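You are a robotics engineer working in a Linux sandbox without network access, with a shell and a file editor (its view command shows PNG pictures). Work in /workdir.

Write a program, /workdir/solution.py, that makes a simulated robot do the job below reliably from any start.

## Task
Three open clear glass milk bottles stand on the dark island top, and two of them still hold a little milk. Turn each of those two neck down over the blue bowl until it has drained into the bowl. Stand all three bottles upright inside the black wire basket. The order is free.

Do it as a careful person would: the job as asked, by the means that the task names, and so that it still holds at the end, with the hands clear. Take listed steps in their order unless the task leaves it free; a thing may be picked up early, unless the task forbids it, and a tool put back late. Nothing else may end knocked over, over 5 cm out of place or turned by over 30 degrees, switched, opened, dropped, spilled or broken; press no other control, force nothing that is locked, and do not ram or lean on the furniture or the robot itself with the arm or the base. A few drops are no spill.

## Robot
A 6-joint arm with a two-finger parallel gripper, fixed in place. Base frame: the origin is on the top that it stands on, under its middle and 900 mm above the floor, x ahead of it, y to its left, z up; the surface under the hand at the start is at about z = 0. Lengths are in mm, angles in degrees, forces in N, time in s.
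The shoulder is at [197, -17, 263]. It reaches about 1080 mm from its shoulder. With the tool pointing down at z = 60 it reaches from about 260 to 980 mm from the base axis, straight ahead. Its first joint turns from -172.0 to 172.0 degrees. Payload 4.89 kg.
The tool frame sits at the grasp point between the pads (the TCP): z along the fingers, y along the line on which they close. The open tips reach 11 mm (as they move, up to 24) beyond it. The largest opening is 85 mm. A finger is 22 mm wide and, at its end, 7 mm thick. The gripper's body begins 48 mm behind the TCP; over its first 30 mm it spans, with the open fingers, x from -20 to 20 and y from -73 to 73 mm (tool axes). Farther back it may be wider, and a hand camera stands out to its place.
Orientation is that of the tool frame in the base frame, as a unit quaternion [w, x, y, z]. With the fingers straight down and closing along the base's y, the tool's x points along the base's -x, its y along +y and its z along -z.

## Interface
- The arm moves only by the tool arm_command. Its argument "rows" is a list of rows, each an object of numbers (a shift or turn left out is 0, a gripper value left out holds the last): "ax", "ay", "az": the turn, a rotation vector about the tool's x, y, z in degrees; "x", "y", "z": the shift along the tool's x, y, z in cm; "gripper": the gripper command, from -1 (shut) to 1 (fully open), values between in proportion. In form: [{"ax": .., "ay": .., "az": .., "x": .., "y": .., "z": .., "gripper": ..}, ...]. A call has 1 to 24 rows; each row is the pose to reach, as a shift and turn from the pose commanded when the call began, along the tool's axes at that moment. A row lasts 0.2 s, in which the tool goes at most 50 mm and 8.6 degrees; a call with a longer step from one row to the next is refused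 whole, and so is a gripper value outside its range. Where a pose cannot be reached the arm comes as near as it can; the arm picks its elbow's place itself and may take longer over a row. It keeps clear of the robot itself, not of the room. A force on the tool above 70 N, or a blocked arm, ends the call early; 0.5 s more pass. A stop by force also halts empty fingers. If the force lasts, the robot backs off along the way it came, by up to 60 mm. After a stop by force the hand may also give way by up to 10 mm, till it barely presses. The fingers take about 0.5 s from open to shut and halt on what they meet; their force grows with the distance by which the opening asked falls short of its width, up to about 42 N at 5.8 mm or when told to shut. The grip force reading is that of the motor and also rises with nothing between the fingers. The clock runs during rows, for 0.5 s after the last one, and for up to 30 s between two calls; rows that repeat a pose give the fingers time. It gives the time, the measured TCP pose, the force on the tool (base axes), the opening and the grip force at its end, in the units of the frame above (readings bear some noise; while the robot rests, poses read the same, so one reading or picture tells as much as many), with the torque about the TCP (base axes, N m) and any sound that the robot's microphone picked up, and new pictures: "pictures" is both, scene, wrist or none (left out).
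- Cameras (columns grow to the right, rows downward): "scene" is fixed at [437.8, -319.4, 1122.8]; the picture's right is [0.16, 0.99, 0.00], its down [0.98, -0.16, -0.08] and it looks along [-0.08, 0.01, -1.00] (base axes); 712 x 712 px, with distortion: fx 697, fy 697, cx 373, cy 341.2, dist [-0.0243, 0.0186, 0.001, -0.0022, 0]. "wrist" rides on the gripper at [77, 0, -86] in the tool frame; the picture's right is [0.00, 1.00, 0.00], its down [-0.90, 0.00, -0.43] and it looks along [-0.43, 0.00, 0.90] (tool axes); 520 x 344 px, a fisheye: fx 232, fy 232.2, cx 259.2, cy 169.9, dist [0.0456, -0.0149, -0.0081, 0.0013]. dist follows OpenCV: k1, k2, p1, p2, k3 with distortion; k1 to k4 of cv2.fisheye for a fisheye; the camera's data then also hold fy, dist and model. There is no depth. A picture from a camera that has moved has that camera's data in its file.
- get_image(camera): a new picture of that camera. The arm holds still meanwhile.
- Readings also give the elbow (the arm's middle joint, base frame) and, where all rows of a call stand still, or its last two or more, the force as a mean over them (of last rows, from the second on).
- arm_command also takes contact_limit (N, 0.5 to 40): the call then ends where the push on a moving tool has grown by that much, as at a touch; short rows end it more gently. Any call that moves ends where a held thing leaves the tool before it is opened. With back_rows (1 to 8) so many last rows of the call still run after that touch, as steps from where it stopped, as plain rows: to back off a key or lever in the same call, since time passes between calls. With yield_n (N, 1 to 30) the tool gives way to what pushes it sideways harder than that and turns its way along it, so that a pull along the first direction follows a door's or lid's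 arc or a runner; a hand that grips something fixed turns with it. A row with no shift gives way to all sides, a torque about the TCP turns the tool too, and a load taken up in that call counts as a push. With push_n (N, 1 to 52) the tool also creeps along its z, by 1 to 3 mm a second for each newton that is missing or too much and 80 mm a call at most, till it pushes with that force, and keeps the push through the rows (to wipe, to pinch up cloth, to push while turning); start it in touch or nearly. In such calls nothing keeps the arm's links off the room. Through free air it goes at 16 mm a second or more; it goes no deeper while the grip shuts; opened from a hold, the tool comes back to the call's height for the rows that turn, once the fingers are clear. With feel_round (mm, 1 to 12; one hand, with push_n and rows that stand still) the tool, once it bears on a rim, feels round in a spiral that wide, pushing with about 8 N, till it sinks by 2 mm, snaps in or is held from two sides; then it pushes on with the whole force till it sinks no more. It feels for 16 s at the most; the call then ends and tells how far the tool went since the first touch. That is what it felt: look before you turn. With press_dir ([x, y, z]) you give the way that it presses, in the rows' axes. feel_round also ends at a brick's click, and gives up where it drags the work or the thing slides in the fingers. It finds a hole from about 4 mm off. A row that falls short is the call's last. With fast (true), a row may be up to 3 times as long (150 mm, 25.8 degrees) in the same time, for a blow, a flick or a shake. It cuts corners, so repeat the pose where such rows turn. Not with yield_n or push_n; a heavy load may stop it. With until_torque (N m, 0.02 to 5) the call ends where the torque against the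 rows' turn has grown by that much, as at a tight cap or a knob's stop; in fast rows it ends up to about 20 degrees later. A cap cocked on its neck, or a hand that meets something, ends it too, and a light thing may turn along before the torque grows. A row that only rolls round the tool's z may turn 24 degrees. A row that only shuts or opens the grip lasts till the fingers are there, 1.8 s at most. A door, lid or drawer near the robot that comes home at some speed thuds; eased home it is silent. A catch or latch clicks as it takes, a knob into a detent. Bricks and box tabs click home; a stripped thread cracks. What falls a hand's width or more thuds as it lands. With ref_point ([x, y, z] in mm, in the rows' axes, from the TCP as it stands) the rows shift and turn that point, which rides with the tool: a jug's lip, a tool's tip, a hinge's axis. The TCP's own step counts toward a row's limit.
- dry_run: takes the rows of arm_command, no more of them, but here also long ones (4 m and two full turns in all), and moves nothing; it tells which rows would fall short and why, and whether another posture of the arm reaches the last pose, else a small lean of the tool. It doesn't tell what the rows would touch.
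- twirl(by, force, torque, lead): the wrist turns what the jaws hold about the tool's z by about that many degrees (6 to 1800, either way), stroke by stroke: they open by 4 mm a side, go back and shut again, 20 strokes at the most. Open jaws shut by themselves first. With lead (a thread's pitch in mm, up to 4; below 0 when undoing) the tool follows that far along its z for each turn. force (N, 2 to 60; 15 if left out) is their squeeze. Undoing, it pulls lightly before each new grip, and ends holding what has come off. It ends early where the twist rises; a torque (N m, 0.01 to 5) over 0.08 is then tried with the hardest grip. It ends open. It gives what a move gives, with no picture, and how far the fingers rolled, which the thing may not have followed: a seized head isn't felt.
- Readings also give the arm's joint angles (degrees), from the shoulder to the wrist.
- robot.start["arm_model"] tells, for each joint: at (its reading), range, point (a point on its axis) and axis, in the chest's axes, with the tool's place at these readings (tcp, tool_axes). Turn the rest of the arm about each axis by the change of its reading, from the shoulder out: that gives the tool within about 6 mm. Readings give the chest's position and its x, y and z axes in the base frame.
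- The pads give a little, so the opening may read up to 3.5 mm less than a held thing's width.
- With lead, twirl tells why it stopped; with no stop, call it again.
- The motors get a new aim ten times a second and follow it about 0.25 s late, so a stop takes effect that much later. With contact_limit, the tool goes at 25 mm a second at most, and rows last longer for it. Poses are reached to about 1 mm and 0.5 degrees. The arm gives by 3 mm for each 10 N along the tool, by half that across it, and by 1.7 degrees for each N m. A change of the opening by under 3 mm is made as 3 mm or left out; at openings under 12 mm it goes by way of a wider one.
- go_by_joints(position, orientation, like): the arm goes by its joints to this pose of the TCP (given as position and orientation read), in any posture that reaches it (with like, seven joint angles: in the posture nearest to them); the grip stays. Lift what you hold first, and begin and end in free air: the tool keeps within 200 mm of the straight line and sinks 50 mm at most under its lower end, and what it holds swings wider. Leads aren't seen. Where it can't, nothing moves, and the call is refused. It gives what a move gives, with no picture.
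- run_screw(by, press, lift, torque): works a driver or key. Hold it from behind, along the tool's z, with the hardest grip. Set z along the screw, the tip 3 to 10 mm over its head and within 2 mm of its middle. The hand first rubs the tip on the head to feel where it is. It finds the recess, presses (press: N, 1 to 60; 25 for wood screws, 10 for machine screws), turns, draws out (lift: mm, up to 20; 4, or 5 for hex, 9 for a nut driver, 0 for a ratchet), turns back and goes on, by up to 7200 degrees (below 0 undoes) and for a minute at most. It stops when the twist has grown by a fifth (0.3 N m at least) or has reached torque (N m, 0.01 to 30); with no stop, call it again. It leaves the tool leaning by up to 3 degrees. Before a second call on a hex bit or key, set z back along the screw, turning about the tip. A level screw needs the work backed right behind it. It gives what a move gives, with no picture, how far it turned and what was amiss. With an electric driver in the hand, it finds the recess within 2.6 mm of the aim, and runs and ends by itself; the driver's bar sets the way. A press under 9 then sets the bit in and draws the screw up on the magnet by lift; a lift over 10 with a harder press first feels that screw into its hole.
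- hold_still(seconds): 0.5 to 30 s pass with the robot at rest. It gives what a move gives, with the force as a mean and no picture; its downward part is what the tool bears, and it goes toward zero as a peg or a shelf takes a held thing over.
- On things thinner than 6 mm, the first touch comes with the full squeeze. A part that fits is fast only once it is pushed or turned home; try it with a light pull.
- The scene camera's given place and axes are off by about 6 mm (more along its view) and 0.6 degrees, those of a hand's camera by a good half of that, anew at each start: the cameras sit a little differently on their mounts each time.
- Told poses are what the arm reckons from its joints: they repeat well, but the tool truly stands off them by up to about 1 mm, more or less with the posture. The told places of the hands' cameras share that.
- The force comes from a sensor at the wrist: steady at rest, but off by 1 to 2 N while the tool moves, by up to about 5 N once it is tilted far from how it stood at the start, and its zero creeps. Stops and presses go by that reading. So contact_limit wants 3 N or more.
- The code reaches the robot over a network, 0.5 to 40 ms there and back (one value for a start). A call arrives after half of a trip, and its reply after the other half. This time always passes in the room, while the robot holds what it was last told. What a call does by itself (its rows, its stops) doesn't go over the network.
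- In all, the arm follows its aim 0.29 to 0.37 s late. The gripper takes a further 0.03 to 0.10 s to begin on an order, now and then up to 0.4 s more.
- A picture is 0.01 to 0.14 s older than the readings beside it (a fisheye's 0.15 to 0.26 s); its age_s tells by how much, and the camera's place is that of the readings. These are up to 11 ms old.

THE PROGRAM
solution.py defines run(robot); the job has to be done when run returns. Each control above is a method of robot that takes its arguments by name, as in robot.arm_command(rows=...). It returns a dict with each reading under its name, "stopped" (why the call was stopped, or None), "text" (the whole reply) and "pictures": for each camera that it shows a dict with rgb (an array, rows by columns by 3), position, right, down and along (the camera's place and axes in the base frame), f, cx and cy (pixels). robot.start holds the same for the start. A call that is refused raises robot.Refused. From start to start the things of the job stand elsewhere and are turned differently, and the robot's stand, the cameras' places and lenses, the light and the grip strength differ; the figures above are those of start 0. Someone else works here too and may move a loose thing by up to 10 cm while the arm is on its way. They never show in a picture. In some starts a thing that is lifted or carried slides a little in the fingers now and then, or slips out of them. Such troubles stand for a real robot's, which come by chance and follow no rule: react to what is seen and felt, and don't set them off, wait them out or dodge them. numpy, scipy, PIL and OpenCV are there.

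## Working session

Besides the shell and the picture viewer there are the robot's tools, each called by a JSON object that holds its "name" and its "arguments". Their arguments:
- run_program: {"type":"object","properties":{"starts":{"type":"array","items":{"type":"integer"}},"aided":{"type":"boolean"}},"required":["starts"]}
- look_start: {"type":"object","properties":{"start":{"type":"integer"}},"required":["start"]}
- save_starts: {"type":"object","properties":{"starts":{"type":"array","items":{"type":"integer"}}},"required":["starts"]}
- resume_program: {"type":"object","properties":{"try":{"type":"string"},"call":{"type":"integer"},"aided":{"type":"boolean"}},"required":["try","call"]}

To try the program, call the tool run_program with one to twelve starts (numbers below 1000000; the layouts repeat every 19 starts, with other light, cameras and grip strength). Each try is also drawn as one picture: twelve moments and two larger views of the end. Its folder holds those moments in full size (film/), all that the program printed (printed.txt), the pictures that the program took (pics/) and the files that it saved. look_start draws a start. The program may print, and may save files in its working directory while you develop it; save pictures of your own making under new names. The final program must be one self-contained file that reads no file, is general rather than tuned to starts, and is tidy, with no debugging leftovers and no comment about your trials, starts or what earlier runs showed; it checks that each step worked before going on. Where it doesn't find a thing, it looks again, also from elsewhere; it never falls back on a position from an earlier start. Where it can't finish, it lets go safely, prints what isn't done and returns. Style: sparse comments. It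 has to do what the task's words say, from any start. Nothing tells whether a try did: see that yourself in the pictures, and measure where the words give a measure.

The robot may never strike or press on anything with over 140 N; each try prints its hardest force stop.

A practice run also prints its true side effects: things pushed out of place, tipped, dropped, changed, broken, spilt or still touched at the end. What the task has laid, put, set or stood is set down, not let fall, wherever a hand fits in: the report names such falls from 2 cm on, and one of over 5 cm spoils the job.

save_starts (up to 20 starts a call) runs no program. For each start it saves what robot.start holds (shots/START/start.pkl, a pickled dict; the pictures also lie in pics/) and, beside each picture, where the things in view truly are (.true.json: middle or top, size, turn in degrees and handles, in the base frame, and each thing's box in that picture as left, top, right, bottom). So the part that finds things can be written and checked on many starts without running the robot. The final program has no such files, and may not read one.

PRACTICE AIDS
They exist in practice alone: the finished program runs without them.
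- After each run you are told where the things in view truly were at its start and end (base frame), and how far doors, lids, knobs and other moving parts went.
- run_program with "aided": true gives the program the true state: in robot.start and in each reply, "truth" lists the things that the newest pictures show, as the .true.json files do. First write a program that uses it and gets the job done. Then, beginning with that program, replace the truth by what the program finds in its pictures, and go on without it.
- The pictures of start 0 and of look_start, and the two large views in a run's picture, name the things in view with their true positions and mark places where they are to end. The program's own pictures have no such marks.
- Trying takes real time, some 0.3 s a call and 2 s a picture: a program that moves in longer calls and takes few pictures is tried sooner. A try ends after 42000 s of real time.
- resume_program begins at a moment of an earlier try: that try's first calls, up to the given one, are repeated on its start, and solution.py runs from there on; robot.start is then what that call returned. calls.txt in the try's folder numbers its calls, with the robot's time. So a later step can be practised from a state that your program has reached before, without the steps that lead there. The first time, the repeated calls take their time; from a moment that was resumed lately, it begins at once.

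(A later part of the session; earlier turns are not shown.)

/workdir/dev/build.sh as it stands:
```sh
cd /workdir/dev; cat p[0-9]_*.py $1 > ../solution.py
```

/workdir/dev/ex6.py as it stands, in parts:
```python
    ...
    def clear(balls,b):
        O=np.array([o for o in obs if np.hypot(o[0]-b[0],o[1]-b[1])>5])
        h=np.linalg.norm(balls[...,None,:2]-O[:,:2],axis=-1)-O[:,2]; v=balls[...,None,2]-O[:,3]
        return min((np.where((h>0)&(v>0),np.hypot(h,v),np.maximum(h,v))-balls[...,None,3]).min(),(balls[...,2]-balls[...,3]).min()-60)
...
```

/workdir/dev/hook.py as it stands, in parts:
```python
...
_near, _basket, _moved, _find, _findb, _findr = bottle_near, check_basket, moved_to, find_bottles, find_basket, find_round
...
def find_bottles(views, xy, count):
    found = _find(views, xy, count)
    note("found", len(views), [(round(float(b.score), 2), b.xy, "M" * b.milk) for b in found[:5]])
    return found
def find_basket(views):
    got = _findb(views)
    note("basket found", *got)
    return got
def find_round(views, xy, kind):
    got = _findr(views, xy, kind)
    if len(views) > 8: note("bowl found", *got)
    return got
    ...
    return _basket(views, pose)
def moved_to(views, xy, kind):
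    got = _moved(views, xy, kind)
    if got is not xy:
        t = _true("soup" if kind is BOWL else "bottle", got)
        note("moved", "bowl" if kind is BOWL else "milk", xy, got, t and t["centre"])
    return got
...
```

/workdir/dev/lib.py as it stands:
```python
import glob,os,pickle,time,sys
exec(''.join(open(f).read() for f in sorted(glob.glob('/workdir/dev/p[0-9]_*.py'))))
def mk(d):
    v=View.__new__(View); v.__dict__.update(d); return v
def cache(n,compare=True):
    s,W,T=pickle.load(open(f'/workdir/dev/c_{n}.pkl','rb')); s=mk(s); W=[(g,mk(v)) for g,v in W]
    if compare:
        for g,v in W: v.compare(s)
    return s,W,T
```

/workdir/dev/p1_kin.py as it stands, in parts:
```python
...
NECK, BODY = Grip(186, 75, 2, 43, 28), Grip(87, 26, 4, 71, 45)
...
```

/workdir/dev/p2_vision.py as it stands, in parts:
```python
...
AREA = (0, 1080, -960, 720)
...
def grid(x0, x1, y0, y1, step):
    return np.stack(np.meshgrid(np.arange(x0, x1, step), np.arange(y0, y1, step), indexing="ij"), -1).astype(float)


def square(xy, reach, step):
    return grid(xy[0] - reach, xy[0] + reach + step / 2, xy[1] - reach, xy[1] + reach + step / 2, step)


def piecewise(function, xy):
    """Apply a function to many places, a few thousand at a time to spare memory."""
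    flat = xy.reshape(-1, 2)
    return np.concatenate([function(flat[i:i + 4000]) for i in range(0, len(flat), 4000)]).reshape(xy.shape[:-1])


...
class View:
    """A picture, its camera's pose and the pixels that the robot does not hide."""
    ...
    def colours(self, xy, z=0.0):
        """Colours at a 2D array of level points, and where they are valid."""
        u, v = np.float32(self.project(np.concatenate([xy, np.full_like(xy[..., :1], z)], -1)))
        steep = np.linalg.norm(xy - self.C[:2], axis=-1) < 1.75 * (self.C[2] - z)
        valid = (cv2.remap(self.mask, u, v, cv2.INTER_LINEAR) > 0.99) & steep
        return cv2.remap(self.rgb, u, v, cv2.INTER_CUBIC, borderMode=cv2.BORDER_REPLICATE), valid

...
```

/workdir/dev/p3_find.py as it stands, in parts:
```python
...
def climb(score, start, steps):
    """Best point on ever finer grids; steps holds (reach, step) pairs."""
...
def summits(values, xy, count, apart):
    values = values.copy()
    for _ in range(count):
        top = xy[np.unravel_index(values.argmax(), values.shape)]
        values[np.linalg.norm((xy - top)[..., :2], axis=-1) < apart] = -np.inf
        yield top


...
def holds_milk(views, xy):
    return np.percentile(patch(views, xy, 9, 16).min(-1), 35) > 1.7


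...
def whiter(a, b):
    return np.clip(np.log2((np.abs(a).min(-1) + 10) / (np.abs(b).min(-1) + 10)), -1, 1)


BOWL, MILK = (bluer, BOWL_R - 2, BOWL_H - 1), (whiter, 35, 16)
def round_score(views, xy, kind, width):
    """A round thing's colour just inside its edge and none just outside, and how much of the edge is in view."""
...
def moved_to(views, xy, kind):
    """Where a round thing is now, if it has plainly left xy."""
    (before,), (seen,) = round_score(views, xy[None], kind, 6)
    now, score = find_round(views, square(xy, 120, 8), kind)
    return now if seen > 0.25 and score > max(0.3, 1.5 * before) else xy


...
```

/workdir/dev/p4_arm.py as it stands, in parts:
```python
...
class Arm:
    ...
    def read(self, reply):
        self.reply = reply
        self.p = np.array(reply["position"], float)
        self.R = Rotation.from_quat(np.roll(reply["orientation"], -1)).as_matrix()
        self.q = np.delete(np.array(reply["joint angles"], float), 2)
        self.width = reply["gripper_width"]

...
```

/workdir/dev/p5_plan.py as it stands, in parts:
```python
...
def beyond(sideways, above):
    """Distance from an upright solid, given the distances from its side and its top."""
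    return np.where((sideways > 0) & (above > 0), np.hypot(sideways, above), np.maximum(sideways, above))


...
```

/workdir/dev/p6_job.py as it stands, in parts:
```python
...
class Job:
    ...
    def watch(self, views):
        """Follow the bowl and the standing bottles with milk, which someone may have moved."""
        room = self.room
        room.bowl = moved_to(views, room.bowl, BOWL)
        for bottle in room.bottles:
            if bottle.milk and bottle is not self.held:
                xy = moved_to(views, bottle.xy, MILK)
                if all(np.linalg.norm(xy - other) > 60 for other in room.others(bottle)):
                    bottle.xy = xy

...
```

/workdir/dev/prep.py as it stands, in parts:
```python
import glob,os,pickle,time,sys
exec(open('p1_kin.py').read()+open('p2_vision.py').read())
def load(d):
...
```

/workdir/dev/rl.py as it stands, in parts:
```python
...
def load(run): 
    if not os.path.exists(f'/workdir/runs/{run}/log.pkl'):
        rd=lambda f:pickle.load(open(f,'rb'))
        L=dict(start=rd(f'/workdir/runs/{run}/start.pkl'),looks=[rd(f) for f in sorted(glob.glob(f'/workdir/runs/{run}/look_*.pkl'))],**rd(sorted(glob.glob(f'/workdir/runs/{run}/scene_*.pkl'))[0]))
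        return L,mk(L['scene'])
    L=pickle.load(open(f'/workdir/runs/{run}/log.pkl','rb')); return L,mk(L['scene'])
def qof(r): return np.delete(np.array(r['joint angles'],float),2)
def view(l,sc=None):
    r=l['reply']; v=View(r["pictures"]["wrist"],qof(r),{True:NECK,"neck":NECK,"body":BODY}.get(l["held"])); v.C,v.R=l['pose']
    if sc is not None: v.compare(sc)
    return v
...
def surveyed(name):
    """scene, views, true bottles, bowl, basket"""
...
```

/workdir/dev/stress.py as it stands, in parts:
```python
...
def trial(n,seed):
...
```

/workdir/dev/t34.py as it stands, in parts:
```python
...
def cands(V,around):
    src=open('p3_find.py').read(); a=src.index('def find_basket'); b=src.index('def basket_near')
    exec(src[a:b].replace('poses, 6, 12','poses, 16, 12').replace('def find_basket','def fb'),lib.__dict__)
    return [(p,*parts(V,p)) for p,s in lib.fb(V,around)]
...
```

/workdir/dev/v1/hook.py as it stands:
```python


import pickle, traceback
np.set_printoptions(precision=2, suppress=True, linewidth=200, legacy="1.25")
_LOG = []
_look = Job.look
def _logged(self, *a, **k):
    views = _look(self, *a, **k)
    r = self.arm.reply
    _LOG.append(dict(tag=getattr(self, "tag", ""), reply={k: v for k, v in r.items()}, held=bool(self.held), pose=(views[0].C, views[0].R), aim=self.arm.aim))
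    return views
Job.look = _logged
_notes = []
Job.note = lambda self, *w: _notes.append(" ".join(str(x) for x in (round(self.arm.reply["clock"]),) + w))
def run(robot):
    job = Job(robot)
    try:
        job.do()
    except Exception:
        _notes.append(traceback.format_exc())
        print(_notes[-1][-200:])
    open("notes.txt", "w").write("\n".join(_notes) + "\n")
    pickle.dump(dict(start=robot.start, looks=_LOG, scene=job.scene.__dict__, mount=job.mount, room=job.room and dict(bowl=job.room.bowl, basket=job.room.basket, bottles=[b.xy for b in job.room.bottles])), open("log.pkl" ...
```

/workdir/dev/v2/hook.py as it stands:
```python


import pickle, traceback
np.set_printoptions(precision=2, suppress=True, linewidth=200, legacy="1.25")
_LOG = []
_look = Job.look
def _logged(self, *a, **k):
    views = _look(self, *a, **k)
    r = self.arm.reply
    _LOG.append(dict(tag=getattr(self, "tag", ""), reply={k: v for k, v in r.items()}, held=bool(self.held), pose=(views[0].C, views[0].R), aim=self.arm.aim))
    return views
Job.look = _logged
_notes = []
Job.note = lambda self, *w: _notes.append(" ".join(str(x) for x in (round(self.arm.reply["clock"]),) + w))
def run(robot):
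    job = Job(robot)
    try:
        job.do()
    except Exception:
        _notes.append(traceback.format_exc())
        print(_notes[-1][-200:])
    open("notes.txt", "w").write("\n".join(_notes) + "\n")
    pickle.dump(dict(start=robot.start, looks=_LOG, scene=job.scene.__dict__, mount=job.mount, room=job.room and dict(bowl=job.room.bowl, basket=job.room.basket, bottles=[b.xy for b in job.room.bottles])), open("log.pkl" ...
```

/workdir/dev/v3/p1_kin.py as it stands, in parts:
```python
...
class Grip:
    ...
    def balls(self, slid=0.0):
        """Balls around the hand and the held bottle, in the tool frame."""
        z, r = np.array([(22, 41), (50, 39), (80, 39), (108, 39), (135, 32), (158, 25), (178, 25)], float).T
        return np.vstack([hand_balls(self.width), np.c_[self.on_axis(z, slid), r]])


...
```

```bash
cd /workdir/dev; cat > t38.py <<'E'
import stress
from stress import *
W={}
def tg(balls,T):
    ts=[t for t in T['all'].values() if t.get('size') and not any(k in t['name'] for k in('basket','bottle','soup'))]
    O=np.array([(t['centre'][0],t['centre'][1],max(t['size'][:2])/2 if 'pan' not in t['name'] else 150,t['centre'][2]+t['size'][2]/2) for t in ts])
    g=(beyond(np.linalg.norm(balls[...,None,:2]-O[:,:2],axis=-1)-O[:,2],balls[...,None,2]-O[:,3])-balls[...,None,3])
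    i,j=np.unravel_index(g.argmin(),g.shape)
    f=sys._getframe(); names=[]
    while f: names.append(f.f_code.co_name); f=f.f_back
    k=([n for n in names if n in('pick','drain','set_aside','stand_in_basket')]+['-'])[0],ts[j]['name']
    if g.min()<min(10,W.get(k,(99,))[0]): W[k]=(round(float(g.min()),1),int(i)-20,balls[i],np.array(ts[j]['size']),np.array(ts[j]['centre']),ts[j].get('yaw'))
    return g.min()
stress.true_gap=tg
for n in map(int,sys.argv[1:]):
    W.clear(); trial(n,0)
    for k,v in W.items(): print('   ',k,v)
E
(timeout 500 python t38.py 25 26 27 28 30 > o1.txt 2>&1 &) ; timeout 500 python t38.py 29 31 32 34 20 > o2.txt 2>&1; sleep 20; cut -c1-220 o1.txt o2.txt
```

```text
25 0 - t 262 gap 0 in 3 
    ('drain', 'milk jug') (0.3, 25, array([307.7,  26.1, 134.8,  39. ]), array([139.,  96., 120.]), array([216.,  79.,  60.]), -100.0)
26 0 - t 265 gap 0 in 3 
    ('drain', 'milk jug') (0.3, 25, array([307.7,  26.1, 134.8,  39. ]), array([139.,  96., 120.]), array([216.,  79.,  60.]), -100.0)
27 0 - t 273 gap -4 in 3 
    ('stand_in_basket', 'teaspoon') (-4.3, 23, array([ 514. , -668.8,   25.8,   41. ]), array([131.,  29.,   6.]), array([ 566., -750.,    3.]), -160.0)
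    ('drain', 'milk jug') (3.3, 25, array([309.8, -24.7, 137.2,  39. ]), array([139.,  96., 120.]), array([216.,  29.,  60.]), -100.0)
28 0 - t 260 gap 3 in 3 
    ('drain', 'milk jug') (3.3, 25, array([309.8, -24.7, 137.2,  39. ]), array([139.,  96., 120.]), array([216.,  29.,  60.]), -100.0)
30 0 - t 270 gap 3 in 3 
    ('drain', 'milk jug') (3.3, 25, array([309.8, -24.7, 137.2,  39. ]), array([139.,  96., 120.]), array([216.,  29.,  60.]), -100.0)
29 0 - t 264 gap 0 in 3 
    ('drain', 'milk jug') (0.3, 25, array([307.7,  26.1, 134.8,  39. ]), array([139.,  96., 120.]), array([216.,  79.,  60.]), -100.0)
31 0 - t 272 gap 3 in 3 
    ('drain', 'milk jug') (3.3, 25, array([309.8, -24.7, 137.2,  39. ]), array([139.,  96., 120.]), array([216.,  29.,  60.]), -100.0)
32 0 - t 273 gap 2 in 3 
    ('drain', 'milk jug') (2.6, 26, array([316.9,  -2.8, 140.3,  39. ]), array([139.,  96., 120.]), array([216.,  29.,  60.]), -100.0)
34 0 - t 270 gap 3 in 3 
    ('drain', 'milk jug') (3.3, 25, array([309.8, -24.7, 137.2,  39. ]), array([139.,  96., 120.]), array([216.,  29.,  60.]), -100.0)
20 0 - t 264 gap 9 in 3 
    ('drain', 'milk jug') (9.7, 25, array([208.2, 237.5, 137.2,  39. ]), array([139.,  96., 120.]), array([ 97., 208.,  60.]), -55.0)
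```

```bash
cd /workdir/dev; cat mkclose.py t30.py t31.py; ls ../runs | tail -30; cat ../runs/016_start5/notes.txt | cut -c1-200
```

```text
from rl import *
out=[]
for run in sys.argv[2:]:
    L,sc=load(run); ref=None
    for i,l in enumerate(L['looks']):
        if l['tag'] in('pick','grasp','bottle_stays') and 'scene' not in l['reply']['pictures'] and not l['held']:
            r=l['reply']; p,R=toolpose(r); ts=truth(r)
            if ts:
                t=min(ts,key=lambda t:np.linalg.norm(np.array(t['centre'][:2])-p[:2]))
                b=min(l['room']['bottles'],key=lambda b:np.linalg.norm(b[0]-t['centre'][:2]))
                sc.rgb,sc.mask=np.float32(ref[0]),np.float32(ref[1])
                v=view(l); v.compare(sc)
                # crop the maps
                c=((t['centre'][:2]-v.origin)/RES).astype(int); lo=np.maximum(c-200,0); hi=c+200
                v.edges=v.edges[lo[0]:hi[0],lo[1]:hi[1]].copy(); v.origin=v.origin+lo*RES; v.wires=v.bare=None
                v.rgb=np.uint8(v.rgb); v.mask=np.uint8(v.mask)
                out.append(dict(id=f'{run[:3]}.{run[9:]}:{i}',tag=l['tag'],v=v.__dict__,true=np.array(t['centre']),held=None,milk=bool(b[1]),known=b[0],p=p,R=R,body=R[2,2]>-.7))
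        if l.get('ref'): ref=l['ref']
pickle.dump(out,open(sys.argv[1],'wb')); print(len(out))
from rl import *
D=closes('close2.pkl')
for d in D:
    v=d['v']; t=d['true'][:2]
    if not d['milk']: continue
    out=[]
    for w in (2,3):
        xy,s=climb(lambda c:round_score([v],c,MILK,w)[0],t,[(36,1.5),(1,.5)]); e=xy-t
        h=d['R'][:2,1]; out.append('w%d lat %+.1f along %+.1f s %.2f'%(w,e@h,e@[h[1],-h[0]],s))
    xy,s=bottle_near(v,t); e=xy-t
    print(d['id'],d['tag'][:5],d['body'],*out,'| both %+.1f %+.1f %.2f'%(e@h,e@[h[1],-h[0]],s),'milk %.1f'%np.percentile(patch([v],t,9,16).min(-1),35))
print('empty milk max',max(np.percentile(patch([d['v']],d['true'][:2],9,16).min(-1),35) for d in D if not d['milk']))
print('empty disc max',np.sort([climb(lambda c:round_score([d['v']],c,MILK,2)[0],d['true'][:2],[(36,1.5)])[1] for d in D if not d['milk']])[-10:]*100)
from rl import *
for name in sys.argv[1:]:
    s,V,B,bowl,bk=surveyed(name)
    found=find_bottles(V,grid(*AREA,4),14)
    mk_=lambda xy:np.percentile(patch(V,xy,9,16).min(-1),35)
    op=lambda xy:np.percentile(patch(V,xy,90,14).max(-1),25)
    err=lambda xy:np.linalg.norm(B[:,:2]-xy,axis=1).min() if len(B) else -1
    F=find_basket(V); other=[f[1] for f in F if np.linalg.norm(f[0][:2]-F[0][0][:2])>20]
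    print(name,' '.join('%.2f/e%.0f/m%.1f/o%.1f'%(sc,err(xy),mk_(xy),op(xy)) for sc,xy in found[:5]),'| basket %.3f %.3f'%(F[0][1],max(other,default=0)),'e',(F[0][0]-bk[0])[:2] if len(bk) else None,flush=True)
011_start3
011_start5
012_start1
012_start11
012_start3
012_start4
012_start5
013_start3
014_start0
014_start1
015_start0
015_start1
015_start10
015_start11
015_start2
015_start3
015_start4
015_start5
015_start6
015_start7
015_start8
015_start9
016_start0
016_start1
016_start10
016_start11
016_start3
016_start5
016_start7
016_start9
-1 0 > survey
11 70 bowl found [381.5 -32.5] 0.711
11 70 basket found [ 237.5 -669.     0. ] 0.155
11 70 found 12 [(0.38, array([ 400.5, -200.5]), 'M'), (0.35, array([ 470.5, -351. ]), 'M'), (0.27, array([ 513.5, -123. ]), ''), (0.12, array([ 226.5, -120.5]), ''), (0.12, array([ 41.5, -36. ]), '')]
11 70 > pick [ 513.5 -123. ] False N
12 89 hover shift [ 1.5 -1.5] 0.402 False ('err', array([ 2. , -1.5]), 0)
13 95 grasp shift [-0.5  1. ] 0.36 False ('err', array([0., 1.]), 0)
13 103 hangs True 4.7 43.6 43.6 23.5 [-1.1, 1.3, -4.0]
14 108 > stand_in_basket
15 114 basket [-1.5  0.   3. ] 0.136 [-0.5  0.5  2.5] 0.151 [  -0.5    1.  -178. ]
16 123 basket [0.  0.  1.5] 0.165 [0.  0.5 2. ] 0.179 [  -0.5    1.  -178. ]
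16 135 touch set_down 4.8 43.6 [-0.9, 0.4, -3.4] stopped in row 13: the force on the tool changed by as much as was asked; the commanded pose now lies on the row's line, as far along as the tool got
16 140 > pick [ 400.5 -200.5] True B
17 154 hover shift [1.5 0.5] 0.802 True ('err', array([2., 0.]), 0)
18 165 grasp shift [-3.  -1.5] 0.733 True ('err', array([-2.5, -2. ]), 0)
18 172 hangs True 4.7 73.2 73.2 24.2 [-1.3, 1.3, -4.1]
19 178 > drain
20 222 > set_aside
21 239 touch set_down 0.3 73.2 [-0.9, 0.2, -4.0] stopped in row 14: the force on the tool changed by as much as was asked; the commanded pose now lies on the row's line, as far along as the tool got
21 245 > pick [ 400.5 -200.5] False N
22 251 hover shift [ 1. -1.] 0.793 False ('err', array([0.5, 0.5]), 0)
23 257 grasp shift [-0.5  0. ] 0.705 False ('err', array([0. , 0.5]), 0)
23 265 hangs True 4.9 42.8 42.8 23.7 [-1.8, -0.1, -4.5]
24 270 > stand_in_basket
25 276 basket [-1.5  0.   3. ] 0.099 [-1.  -0.5  4. ] 0.113 [  -0.5    1.  -178. ]
26 285 basket [0. 0. 3.] 0.128 [0.  0.5 3. ] 0.136 [  -0.5    1.  -178. ]
26 296 touch set_down 5.2 42.8 [-0.9, 0.3, -3.9] stopped in row 13: the force on the tool changed by as much as was asked; the commanded pose now lies on the row's line, as far along as the tool got
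26 302 > pick [ 470.5 -351. ] True B
27 312 hover shift [-1.5 -1.5] 0.584 True ('err', array([-1. , -2.5]), 0)
28 322 grasp shift [2. 2.] 0.644 True ('err', array([2.5, 1. ]), 0)
28 330 hangs True 4.2 72.0 72.0 23.5 [-0.9, -0.8, -5.3]
29 335 > drain
30 382 > set_aside
31 402 touch set_down 0.6 71.6 [-1.1, -0.5, -5.8] stopped in row 12: the force on the tool changed by as much as was asked; the commanded pose now lies on the row's line, as far along as the tool got
31 408 > pick [ 470.5 -351. ] False N
32 414 hover shift [1. 5.] 0.569 False ('err', array([-0.5,  2. ]), 0)
33 420 grasp shift [ 0.5 -0.5] 0.57 False ('err', array([0. , 1.5]), 0)
33 428 hangs True 4.5 40.8 40.8 23.7 [-1.2, 0.3, -4.3]
34 433 > stand_in_basket
35 438 basket [0.  1.5 3. ] 0.089 [0.  1.5 4. ] 0.097 [  -0.5    1.  -178. ]
36 447 basket [1.5 1.5 1.5] 0.108 [1.  1.  1.5] 0.125 [  -0.5    1.  -178. ]
36 459 touch set_down 4.6 40.8 [-0.9, 0.8, -2.0] stopped in row 13: the force on the tool changed by as much as was asked; the commanded pose now lies on the row's line, as far along as the tool got
36 464 > verify
38 474 basket [0. 0. 3.] 0.116 [-0.5  1.   3.5] 0.122 [  -0.5    1.  -178. ]
38 474 verify [(0.116, array([ 0. , -1.5]), False), (0.074, array([-6.,  0.]), False), (0.083, array([ 0., -3.]), False)]
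38 474 end 320 MB
```

```bash
cd /workdir/dev; cat > t39.py <<'E'
from rl import *
rng=np.random.default_rng(0)
for run in sys.argv[1:]:
    L,sc=load(run)
    for i,l in enumerate(L['looks']):
        if l['tag'] in('pick','set_aside') and 'scene' in l['reply']['pictures'] and l.get('room'):
            r=l['reply']; w=view(l); s=View(r['pictures']['scene'],qof(r),{"neck":NECK,"body":BODY}.get(l['held'])); s.C,s.R=sc.C,sc.R
            V=[w,s]; out=[]
            for xy,kind in [(l['room']['bowl'],BOWL)]+[(b[0],MILK) for b in l['room']['bottles'] if b[1] and not b[2]]:
                (before,),(seen,)=round_score(V,xy[None],kind,6); now,score=find_round(V,square(xy,120,8),kind)
                # best elsewhere
                g=square(xy,200,8); v=piecewise(lambda c:round_score(V,c,kind,9)[0],g)
                for b in l['room']['bottles'] if kind is MILK else [(xy,1)]:
                    if b[1]: v[np.linalg.norm(g-b[0],axis=-1)<50]=-1
                p=next(summits(v,g,1,0)); p,_=climb(lambda c:round_score(V,c,kind,3)[0],p,[(12,2)]); other=round_score(V,p[None],kind,6)[0][0]
                out.append('%s b%.2f seen%.1f now%.2f d%.0f other %.2f'%('BM'[kind is MILK],before,seen,score,np.linalg.norm(now-xy),other)+(' m%d/%d'%(holds_milk(V,xy),holds_milk(V,p)) if kind is MILK else '')+(' MOVED' if moved_to(V,xy,kind) is not xy else ''))
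            if len(out)>1: print(run[4:],i,l['tag'][:4],' | '.join(out),flush=True)
E
(timeout 500 python t39.py 016_start0 016_start1 016_start3 016_start5 > o1.txt 2>&1 &) ; timeout 500 python t39.py 016_start7 016_start9 016_start10 016_start11 > o2.txt 2>&1; sleep 5; cut -c1-220 o1.txt o2.txt
```

```text
start0 16 pick B b0.74 seen1.0 now0.74 d0 other 0.10 | M b0.80 seen1.0 now0.80 d138 other 0.46 m1/0 | M b0.80 seen1.0 now0.80 d1 other 0.39 m1/0
start0 21 pick B b0.61 seen1.4 now0.61 d3 other 0.11 | M b0.77 seen1.2 now0.77 d2 other 0.44 m1/0
start0 23 set_ B b0.63 seen0.9 now0.64 d1 other 0.15 | M b0.74 seen1.0 now0.74 d2 other 0.44 m1/0
start0 31 pick B b0.74 seen1.0 now0.74 d2 other 0.12 | M b0.60 seen1.0 now0.58 d2 other 0.46 m1/0
start1 14 pick B b0.76 seen1.7 now0.70 d2 other 0.11 | M b0.79 seen1.0 now0.79 d1 other 0.48 m1/0 | M b0.82 seen1.2 now0.82 d0 other 0.44 m1/1
start1 19 pick B b0.60 seen0.8 now0.68 d6 other 0.09 | M b0.00 seen0.0 now0.21 d127 other 0.36 m0/0
start1 21 set_ B b0.48 seen0.6 now0.49 d3 other 0.18 | M b0.78 seen1.0 now0.78 d2 other 0.39 m1/0
start1 36 pick B b0.76 seen1.8 now0.66 d4 other 0.21 | M b0.87 seen2.0 now0.87 d2 other 0.38 m1/0
start3 14 pick B b0.70 seen0.6 now0.71 d2 other 0.11 | M b0.86 seen1.9 now0.86 d2 other 0.39 m1/0 | M b0.83 seen1.6 now0.86 d110 other 0.40 m1/0
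start3 19 pick B b0.56 seen2.0 now0.55 d2 other 0.06 | M b0.54 seen1.6 now0.59 d127 other 0.57 m1/0
start3 21 set_ B b0.50 seen0.6 now0.51 d2 other 0.15 | M b0.63 seen0.5 now0.60 d3 other 0.42 m1/0
start3 24 pick B b0.68 seen1.7 now0.68 d2 other 0.07 | M b0.78 seen1.5 now0.79 d2 other 0.42 m1/1
start5 14 pick B b0.79 seen1.0 now0.79 d0 other 0.12 | M b0.79 seen1.0 now0.79 d1 other 0.53 m1/1 | M b0.82 seen1.5 now0.83 d3 other 0.43 m1/0
start5 19 pick B b0.67 seen0.6 now0.67 d1 other 0.12 | M b0.00 seen0.0 now0.26 d146 other 0.42 m0/0
start5 21 set_ B b0.50 seen0.6 now0.50 d2 other 0.13 | M b0.75 seen1.0 now0.76 d3 other 0.35 m1/0
start5 24 pick B b0.77 seen1.0 now0.77 d1 other 0.11 | M b0.73 seen1.0 now0.74 d2 other 0.40 m1/0
start7 14 pick B b0.84 seen1.3 now0.83 d1 other 0.14 | M b0.70 seen1.0 now0.72 d2 other 0.35 m1/0 | M b0.80 seen1.0 now0.79 d2 other 0.37 m1/0
start7 19 pick B b0.70 seen1.6 now0.69 d1 other 0.07 | M b0.68 seen0.7 now0.67 d2 other 0.45 m1/0
start7 21 set_ B b0.48 seen0.6 now0.49 d1 other 0.13 | M b0.67 seen0.7 now0.68 d1 other 0.45 m1/0
start7 24 pick B b0.74 seen1.4 now0.73 d2 other 0.07 | M b0.18 seen0.5 now0.23 d61 other 0.44 m0/0
start9 14 pick B b0.81 seen1.4 now0.76 d2 other 0.12 | M b0.80 seen1.0 now0.80 d1 other 0.49 m1/0 | M b0.76 seen1.0 now0.77 d1 other 0.40 m1/1
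start9 19 pick B b0.69 seen0.8 now0.72 d4 other 0.11 | M b0.00 seen0.0 now0.43 d173 other 0.41 m0/0
start9 21 set_ B b0.51 seen0.6 now0.52 d2 other 0.17 | M b0.74 seen1.0 now0.75 d2 other 0.43 m1/0
start9 24 pick B b0.74 seen1.0 now0.68 d2 other 0.10 | M b0.86 seen2.0 now0.86 d1 other 0.42 m1/0
start10 14 pick B b0.86 seen2.0 now0.84 d0 other 0.10 | M b0.85 seen1.9 now0.85 d2 other 0.35 m1/0 | M b0.79 seen1.0 now0.79 d3 other 0.35 m1/0
start10 19 pick B b0.77 seen0.9 now0.69 d1 other 0.14 | M b0.36 seen0.2 now0.43 d4 other 0.35 m0/0
start10 21 set_ B b0.51 seen0.6 now0.52 d0 other 0.10 | M b0.75 seen0.8 now0.74 d2 other 0.47 m1/0
start10 24 pick B b0.81 seen2.0 now0.79 d0 other 0.10 | M b0.44 seen1.0 now0.44 d3 other 0.44 m1/0
start11 14 pick B b0.70 seen0.8 now0.72 d3 other 0.10 | M b0.80 seen1.0 now0.80 d2 other 0.43 m1/0 | M b0.80 seen1.0 now0.80 d2 other 0.41 m1/1
start11 19 pick B b0.56 seen1.3 now0.55 d4 other 0.09 | M b0.00 seen0.0 now0.39 d172 other 0.41 m0/0
start11 21 set_ B b0.46 seen0.6 now0.46 d3 other 0.17 | M b0.75 seen1.0 now0.74 d2 other 0.41 m1/0
start11 24 pick B b0.75 seen1.6 now0.76 d2 other 0.08 | M b0.75 seen1.0 now0.75 d2 other 0.40 m1/0
```

```bash
cd /workdir/dev; python - <<'E'
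s=open('p3_find.py').read()
s=s.replace('''def moved_to(views, xy, kind):
    """Where a round thing is now, if it has plainly left xy."""''','''def moved_to(views, xy, kind, least):
    """Where a round thing is now, if it has plainly left xy."""''').replace("score > max(0.3, 1.5 * before)","score > max(least, 1.5 * before)")
open('p3_find.py','w').write(s)
s=open('p6_job.py').read()
s=s.replace("moved_to(views, room.bowl, BOWL)","moved_to(views, room.bowl, BOWL, 0.3)").replace('''moved_to(views, bottle.xy, MILK)
                if all(''','''moved_to(views, bottle.xy, MILK, 0.6)
                if holds_milk(views, xy) and all(''')
open('p6_job.py','w').write(s)
s=open('hook.py').read()
s=s.replace("def moved_to(views, xy, kind):\n    got = _moved(views, xy, kind)","def moved_to(views, xy, kind, least):\n    got = _moved(views, xy, kind, least)")
open('hook.py','w').write(s)
E
cat > t31.py <<'E'
from rl import *
import time
for name in sys.argv[1:]:
    s,V,B,bowl,bk=surveyed(name); t0=time.process_time()
    found=find_bottles(V,grid(*AREA,4),16); t1=time.process_time()
    err=lambda xy:np.linalg.norm(B[:,:2]-xy,axis=1).min() if len(B) else -1
    F,fs=find_basket(V); t2=time.process_time(); b,bs=find_round(V,grid(*AREA,10),BOWL)
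    low, high = 0.7 * found[2].score, max(1.4 * found[3].score, 0.16)
    print(name,' '.join('%.2f/e%.0f%s'%(b.score,err(b.xy),'M'*b.milk) for b in found[:5]),'doubt',sum(low<b.score<high for b in found[:5]),'| basket %.3f'%fs,(F-bk[0]) if len(bk) else None,'| bowl %.2f'%bs,(b-bowl[0][:2]) if len(bowl) else None,'t %.0f %.0f'%(t1-t0,t2-t1),flush=True)
E
(timeout 570 python t31.py $(seq 19 32) > o1.txt 2>&1 &) ; timeout 570 python t31.py $(seq 33 37) 016_start0 016_start1 016_start3 016_start7 016_start9 016_start10 016_start11 > o2.txt 2>&1; sleep 5; cut -c1-220 o1.txt o2.txt
```

```text
19 0.30/e2M 0.27/e2M 0.20/e0 0.10/e392 0.09/e437 doubt 0 | basket 0.092 [  2.   0. 179.] | bowl 0.68 [ 0.  -1.5] t 2 4
20 0.36/e1M 0.31/e0M 0.20/e0 0.14/e178 0.11/e537 doubt 0 | basket 0.089 [ -0.5  -1.  180. ] | bowl 0.74 [ 0.5 -1.5] t 2 4
21 0.36/e1M 0.32/e0M 0.20/e1 0.11/e191 0.11/e417 doubt 0 | basket 0.122 [  0.  -1. 180.] | bowl 0.75 [ 0. -2.] t 2 4
22 0.39/e0M 0.38/e0M 0.33/e1 0.12/e387 0.11/e239 doubt 0 | basket 0.143 [  0.    0.  180.5] | bowl 0.71 [-1.  -1.5] t 2 4
23 0.30/e1M 0.29/e2M 0.20/e2 0.11/e353 0.10/e348 doubt 0 | basket 0.089 [  1.   -0.5 178.5] | bowl 0.71 [2. 0.] t 2 4
<string>:520: RuntimeWarning: divide by zero encountered in divide
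24 0.35/e2M 0.33/e0M 0.24/e0 0.11/e341 0.10/e188 doubt 0 | basket 0.101 [  0.5  -1.  179.5] | bowl 0.65 [ 3.  -1.5] t 2 4
25 0.31/e0M 0.30/e2M 0.19/e1 0.10/e335 0.09/e139 doubt 0 | basket 0.100 [  1.   0. 179.] | bowl 0.80 [ 1.  -1.5] t 2 4
26 0.33/e0M 0.33/e0M 0.26/e2 0.12/e496 0.11/e298 doubt 0 | basket 0.123 [ -0.5  -1.  179.5] | bowl 0.85 [-0.5 -2. ] t 2 4
27 0.34/e1M 0.33/e0M 0.23/e0 0.13/e415 0.11/e343 doubt 0 | basket 0.115 [  0.5   0.  179. ] | bowl 0.75 [ 0.5 -1.5] t 2 4
28 0.34/e0M 0.32/e2M 0.26/e1 0.15/e243 0.12/e342 doubt 0 | basket 0.056 [ 3.  -1.  -0.5] | bowl 0.83 [ 0. -2.] t 2 4
29 0.39/e1M 0.32/e2M 0.22/e2 0.13/e167 0.10/e429 doubt 0 | basket 0.113 [ -1.   -1.5 178.5] | bowl 0.81 [-1.  -1.5] t 2 4
30 0.37/e1M 0.35/e1M 0.23/e1 0.11/e432 0.10/e253 doubt 0 | basket 0.121 [  0.    0.  179.5] | bowl 0.81 [ 0.  -0.5] t 2 4
31 0.34/e2M 0.34/e1M 0.29/e1 0.11/e336 0.10/e150 doubt 0 | basket 0.104 [  0.   -1.  178.5] | bowl 0.72 [-0.5 -1. ] t 2 4
32 0.31/e1M 0.29/e0M 0.20/e1 0.12/e472 0.11/e559 doubt 0 | basket 0.086 [  1.   -0.5 180. ] | bowl 0.79 [ 0.5 -1. ] t 1 4
33 0.36/e0M 0.34/e1 0.29/e1M 0.15/e150 0.12/e311 doubt 0 | basket 0.118 [  0.    0.  179.5] | bowl 0.75 [-1.  0.] t 2 4
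34 0.36/e0M 0.35/e1M 0.26/e1 0.11/e260 0.10/e125 doubt 0 | basket 0.124 [ -0.5   0.  180. ] | bowl 0.79 [-0.5  0. ] t 2 4
35 0.33/e1M 0.33/e0M 0.30/e0 0.12/e465 0.11/e298 doubt 0 | basket 0.070 [  0.5   0.5 180. ] | bowl 0.65 [ 1.  -1.5] t 2 4
36 0.29/e1M 0.26/e2M 0.22/e1 0.10/e329 0.09/e258 doubt 0 | basket 0.064 [  0.5  -1.5 179.5] | bowl 0.70 [ 0.5 -2.5] t 2 4
37 0.37/e0M 0.35/e0M 0.28/e0 0.15/e492 0.13/e538 doubt 0 | basket 0.080 [ -1.5  -0.5 179. ] | bowl 0.76 [ 0. -1.] t 2 4
016_start0 0.32/e0M 0.32/e1M 0.24/e1 0.12/e175 0.10/e460 doubt 0 | basket 0.109 [  0.   0. 180.] | bowl 0.68 [-1.  -0.5] t 2 4
016_start1 0.38/e0M 0.31/e1M 0.23/e1 0.17/e594 0.15/e181 doubt 2 | basket 0.093 [  0.   0. 180.] | bowl 0.71 [ 1. -1.] t 2 4
016_start3 0.36/e1M 0.35/e0M 0.32/e0 0.12/e210 0.11/e325 doubt 0 | basket 0.128 [  0.5   0.  178.5] | bowl 0.68 [ 0.  -0.5] t 2 4
016_start7 0.36/e1M 0.32/e1M 0.25/e1 0.13/e152 0.11/e382 doubt 0 | basket 0.106 [ -0.5  -0.5 179.5] | bowl 0.83 [-1.  -0.5] t 2 4
016_start9 0.30/e1M 0.26/e1M 0.18/e2 0.10/e192 0.10/e399 doubt 0 | basket 0.054 [  -1.5   -1.5 -179.5] | bowl 0.70 [-0.5 -2.5] t 2 4
016_start10 0.42/e0M 0.36/e1M 0.21/e1 0.14/e413 0.12/e197 doubt 0 | basket 0.135 [  0.5  -0.5 179.5] | bowl 0.83 [ 0. -1.] t 1 4
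016_start11 0.34/e1M 0.30/e1 0.27/e2M 0.11/e324 0.11/e225 doubt 0 | basket 0.115 [  0.   -0.5 178.5] | bowl 0.72 [ 0. -1.] t 1 4
```

```bash
cd /workdir/dev; sh build.sh hook.py; sed -n 515,522p ../solution.py; cat lib.py; df -h /workdir | tail -1; du -sh ../runs
```

```text
            found.append(Bottle(xy, milk, score))
    return found


def bluer(a, b):
    a, b = (np.clip(((c[..., 2] - c[..., 0]) / (c[..., 2] + c[..., 0] + 20) - 0.04) / 0.14, 0, 1) for c in (a, b))
    return a - b

import glob,os,pickle,time,sys
exec(''.join(open(f).read() for f in sorted(glob.glob('/workdir/dev/p[0-9]_*.py'))))
def mk(d):
    v=View.__new__(View); v.__dict__.update(d); return v
def cache(n,compare=True):
    s,W,T=pickle.load(open(f'/workdir/dev/c_{n}.pkl','rb')); s=mk(s); W=[(g,mk(v)) for g,v in W]
    if compare:
        for g,v in W: v.compare(s)
    return s,W,T
/dev/vda        252G  6.9G   75G   9% /
3.2G	../runs
```

```bash
cd /workdir/dev; python - <<'E'
s=open('p2_vision.py').read()
s=s.replace("return cv2.remap(self.rgb, u, v, cv2.INTER_CUBIC, borderMode=cv2.BORDER_REPLICATE), valid","return cv2.remap(self.rgb, u, v, cv2.INTER_CUBIC, borderMode=cv2.BORDER_REPLICATE).clip(0), valid")
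open('p2_vision.py','w').write(s)
s=open('p3_find.py').read()
s=s.replace("np.log2((np.abs(a).min(-1) + 10) / (np.abs(b).min(-1) + 10))","np.log2((a.min(-1) + 10) / (b.min(-1) + 10))")
open('p3_find.py','w').write(s)
E
python t31.py 24 016_start9; mkdir -p v4; cp p[0-9]_*.py hook.py v4/; sh build.sh hook.py; python -c "import ast;ast.parse(open('../solution.py').read())"
```

```text
24 0.35/e2M 0.33/e1M 0.24/e0 0.11/e341 0.10/e188 doubt 0 | basket 0.102 [  0.5  -1.  179.5] | bowl 0.65 [ 3.  -1.5] t 2 4
016_start9 0.30/e1M 0.26/e1M 0.18/e2 0.10/e192 0.10/e399 doubt 0 | basket 0.053 [  -1.5   -1.5 -179.5] | bowl 0.70 [-0.5 -2.5] t 1 4
```

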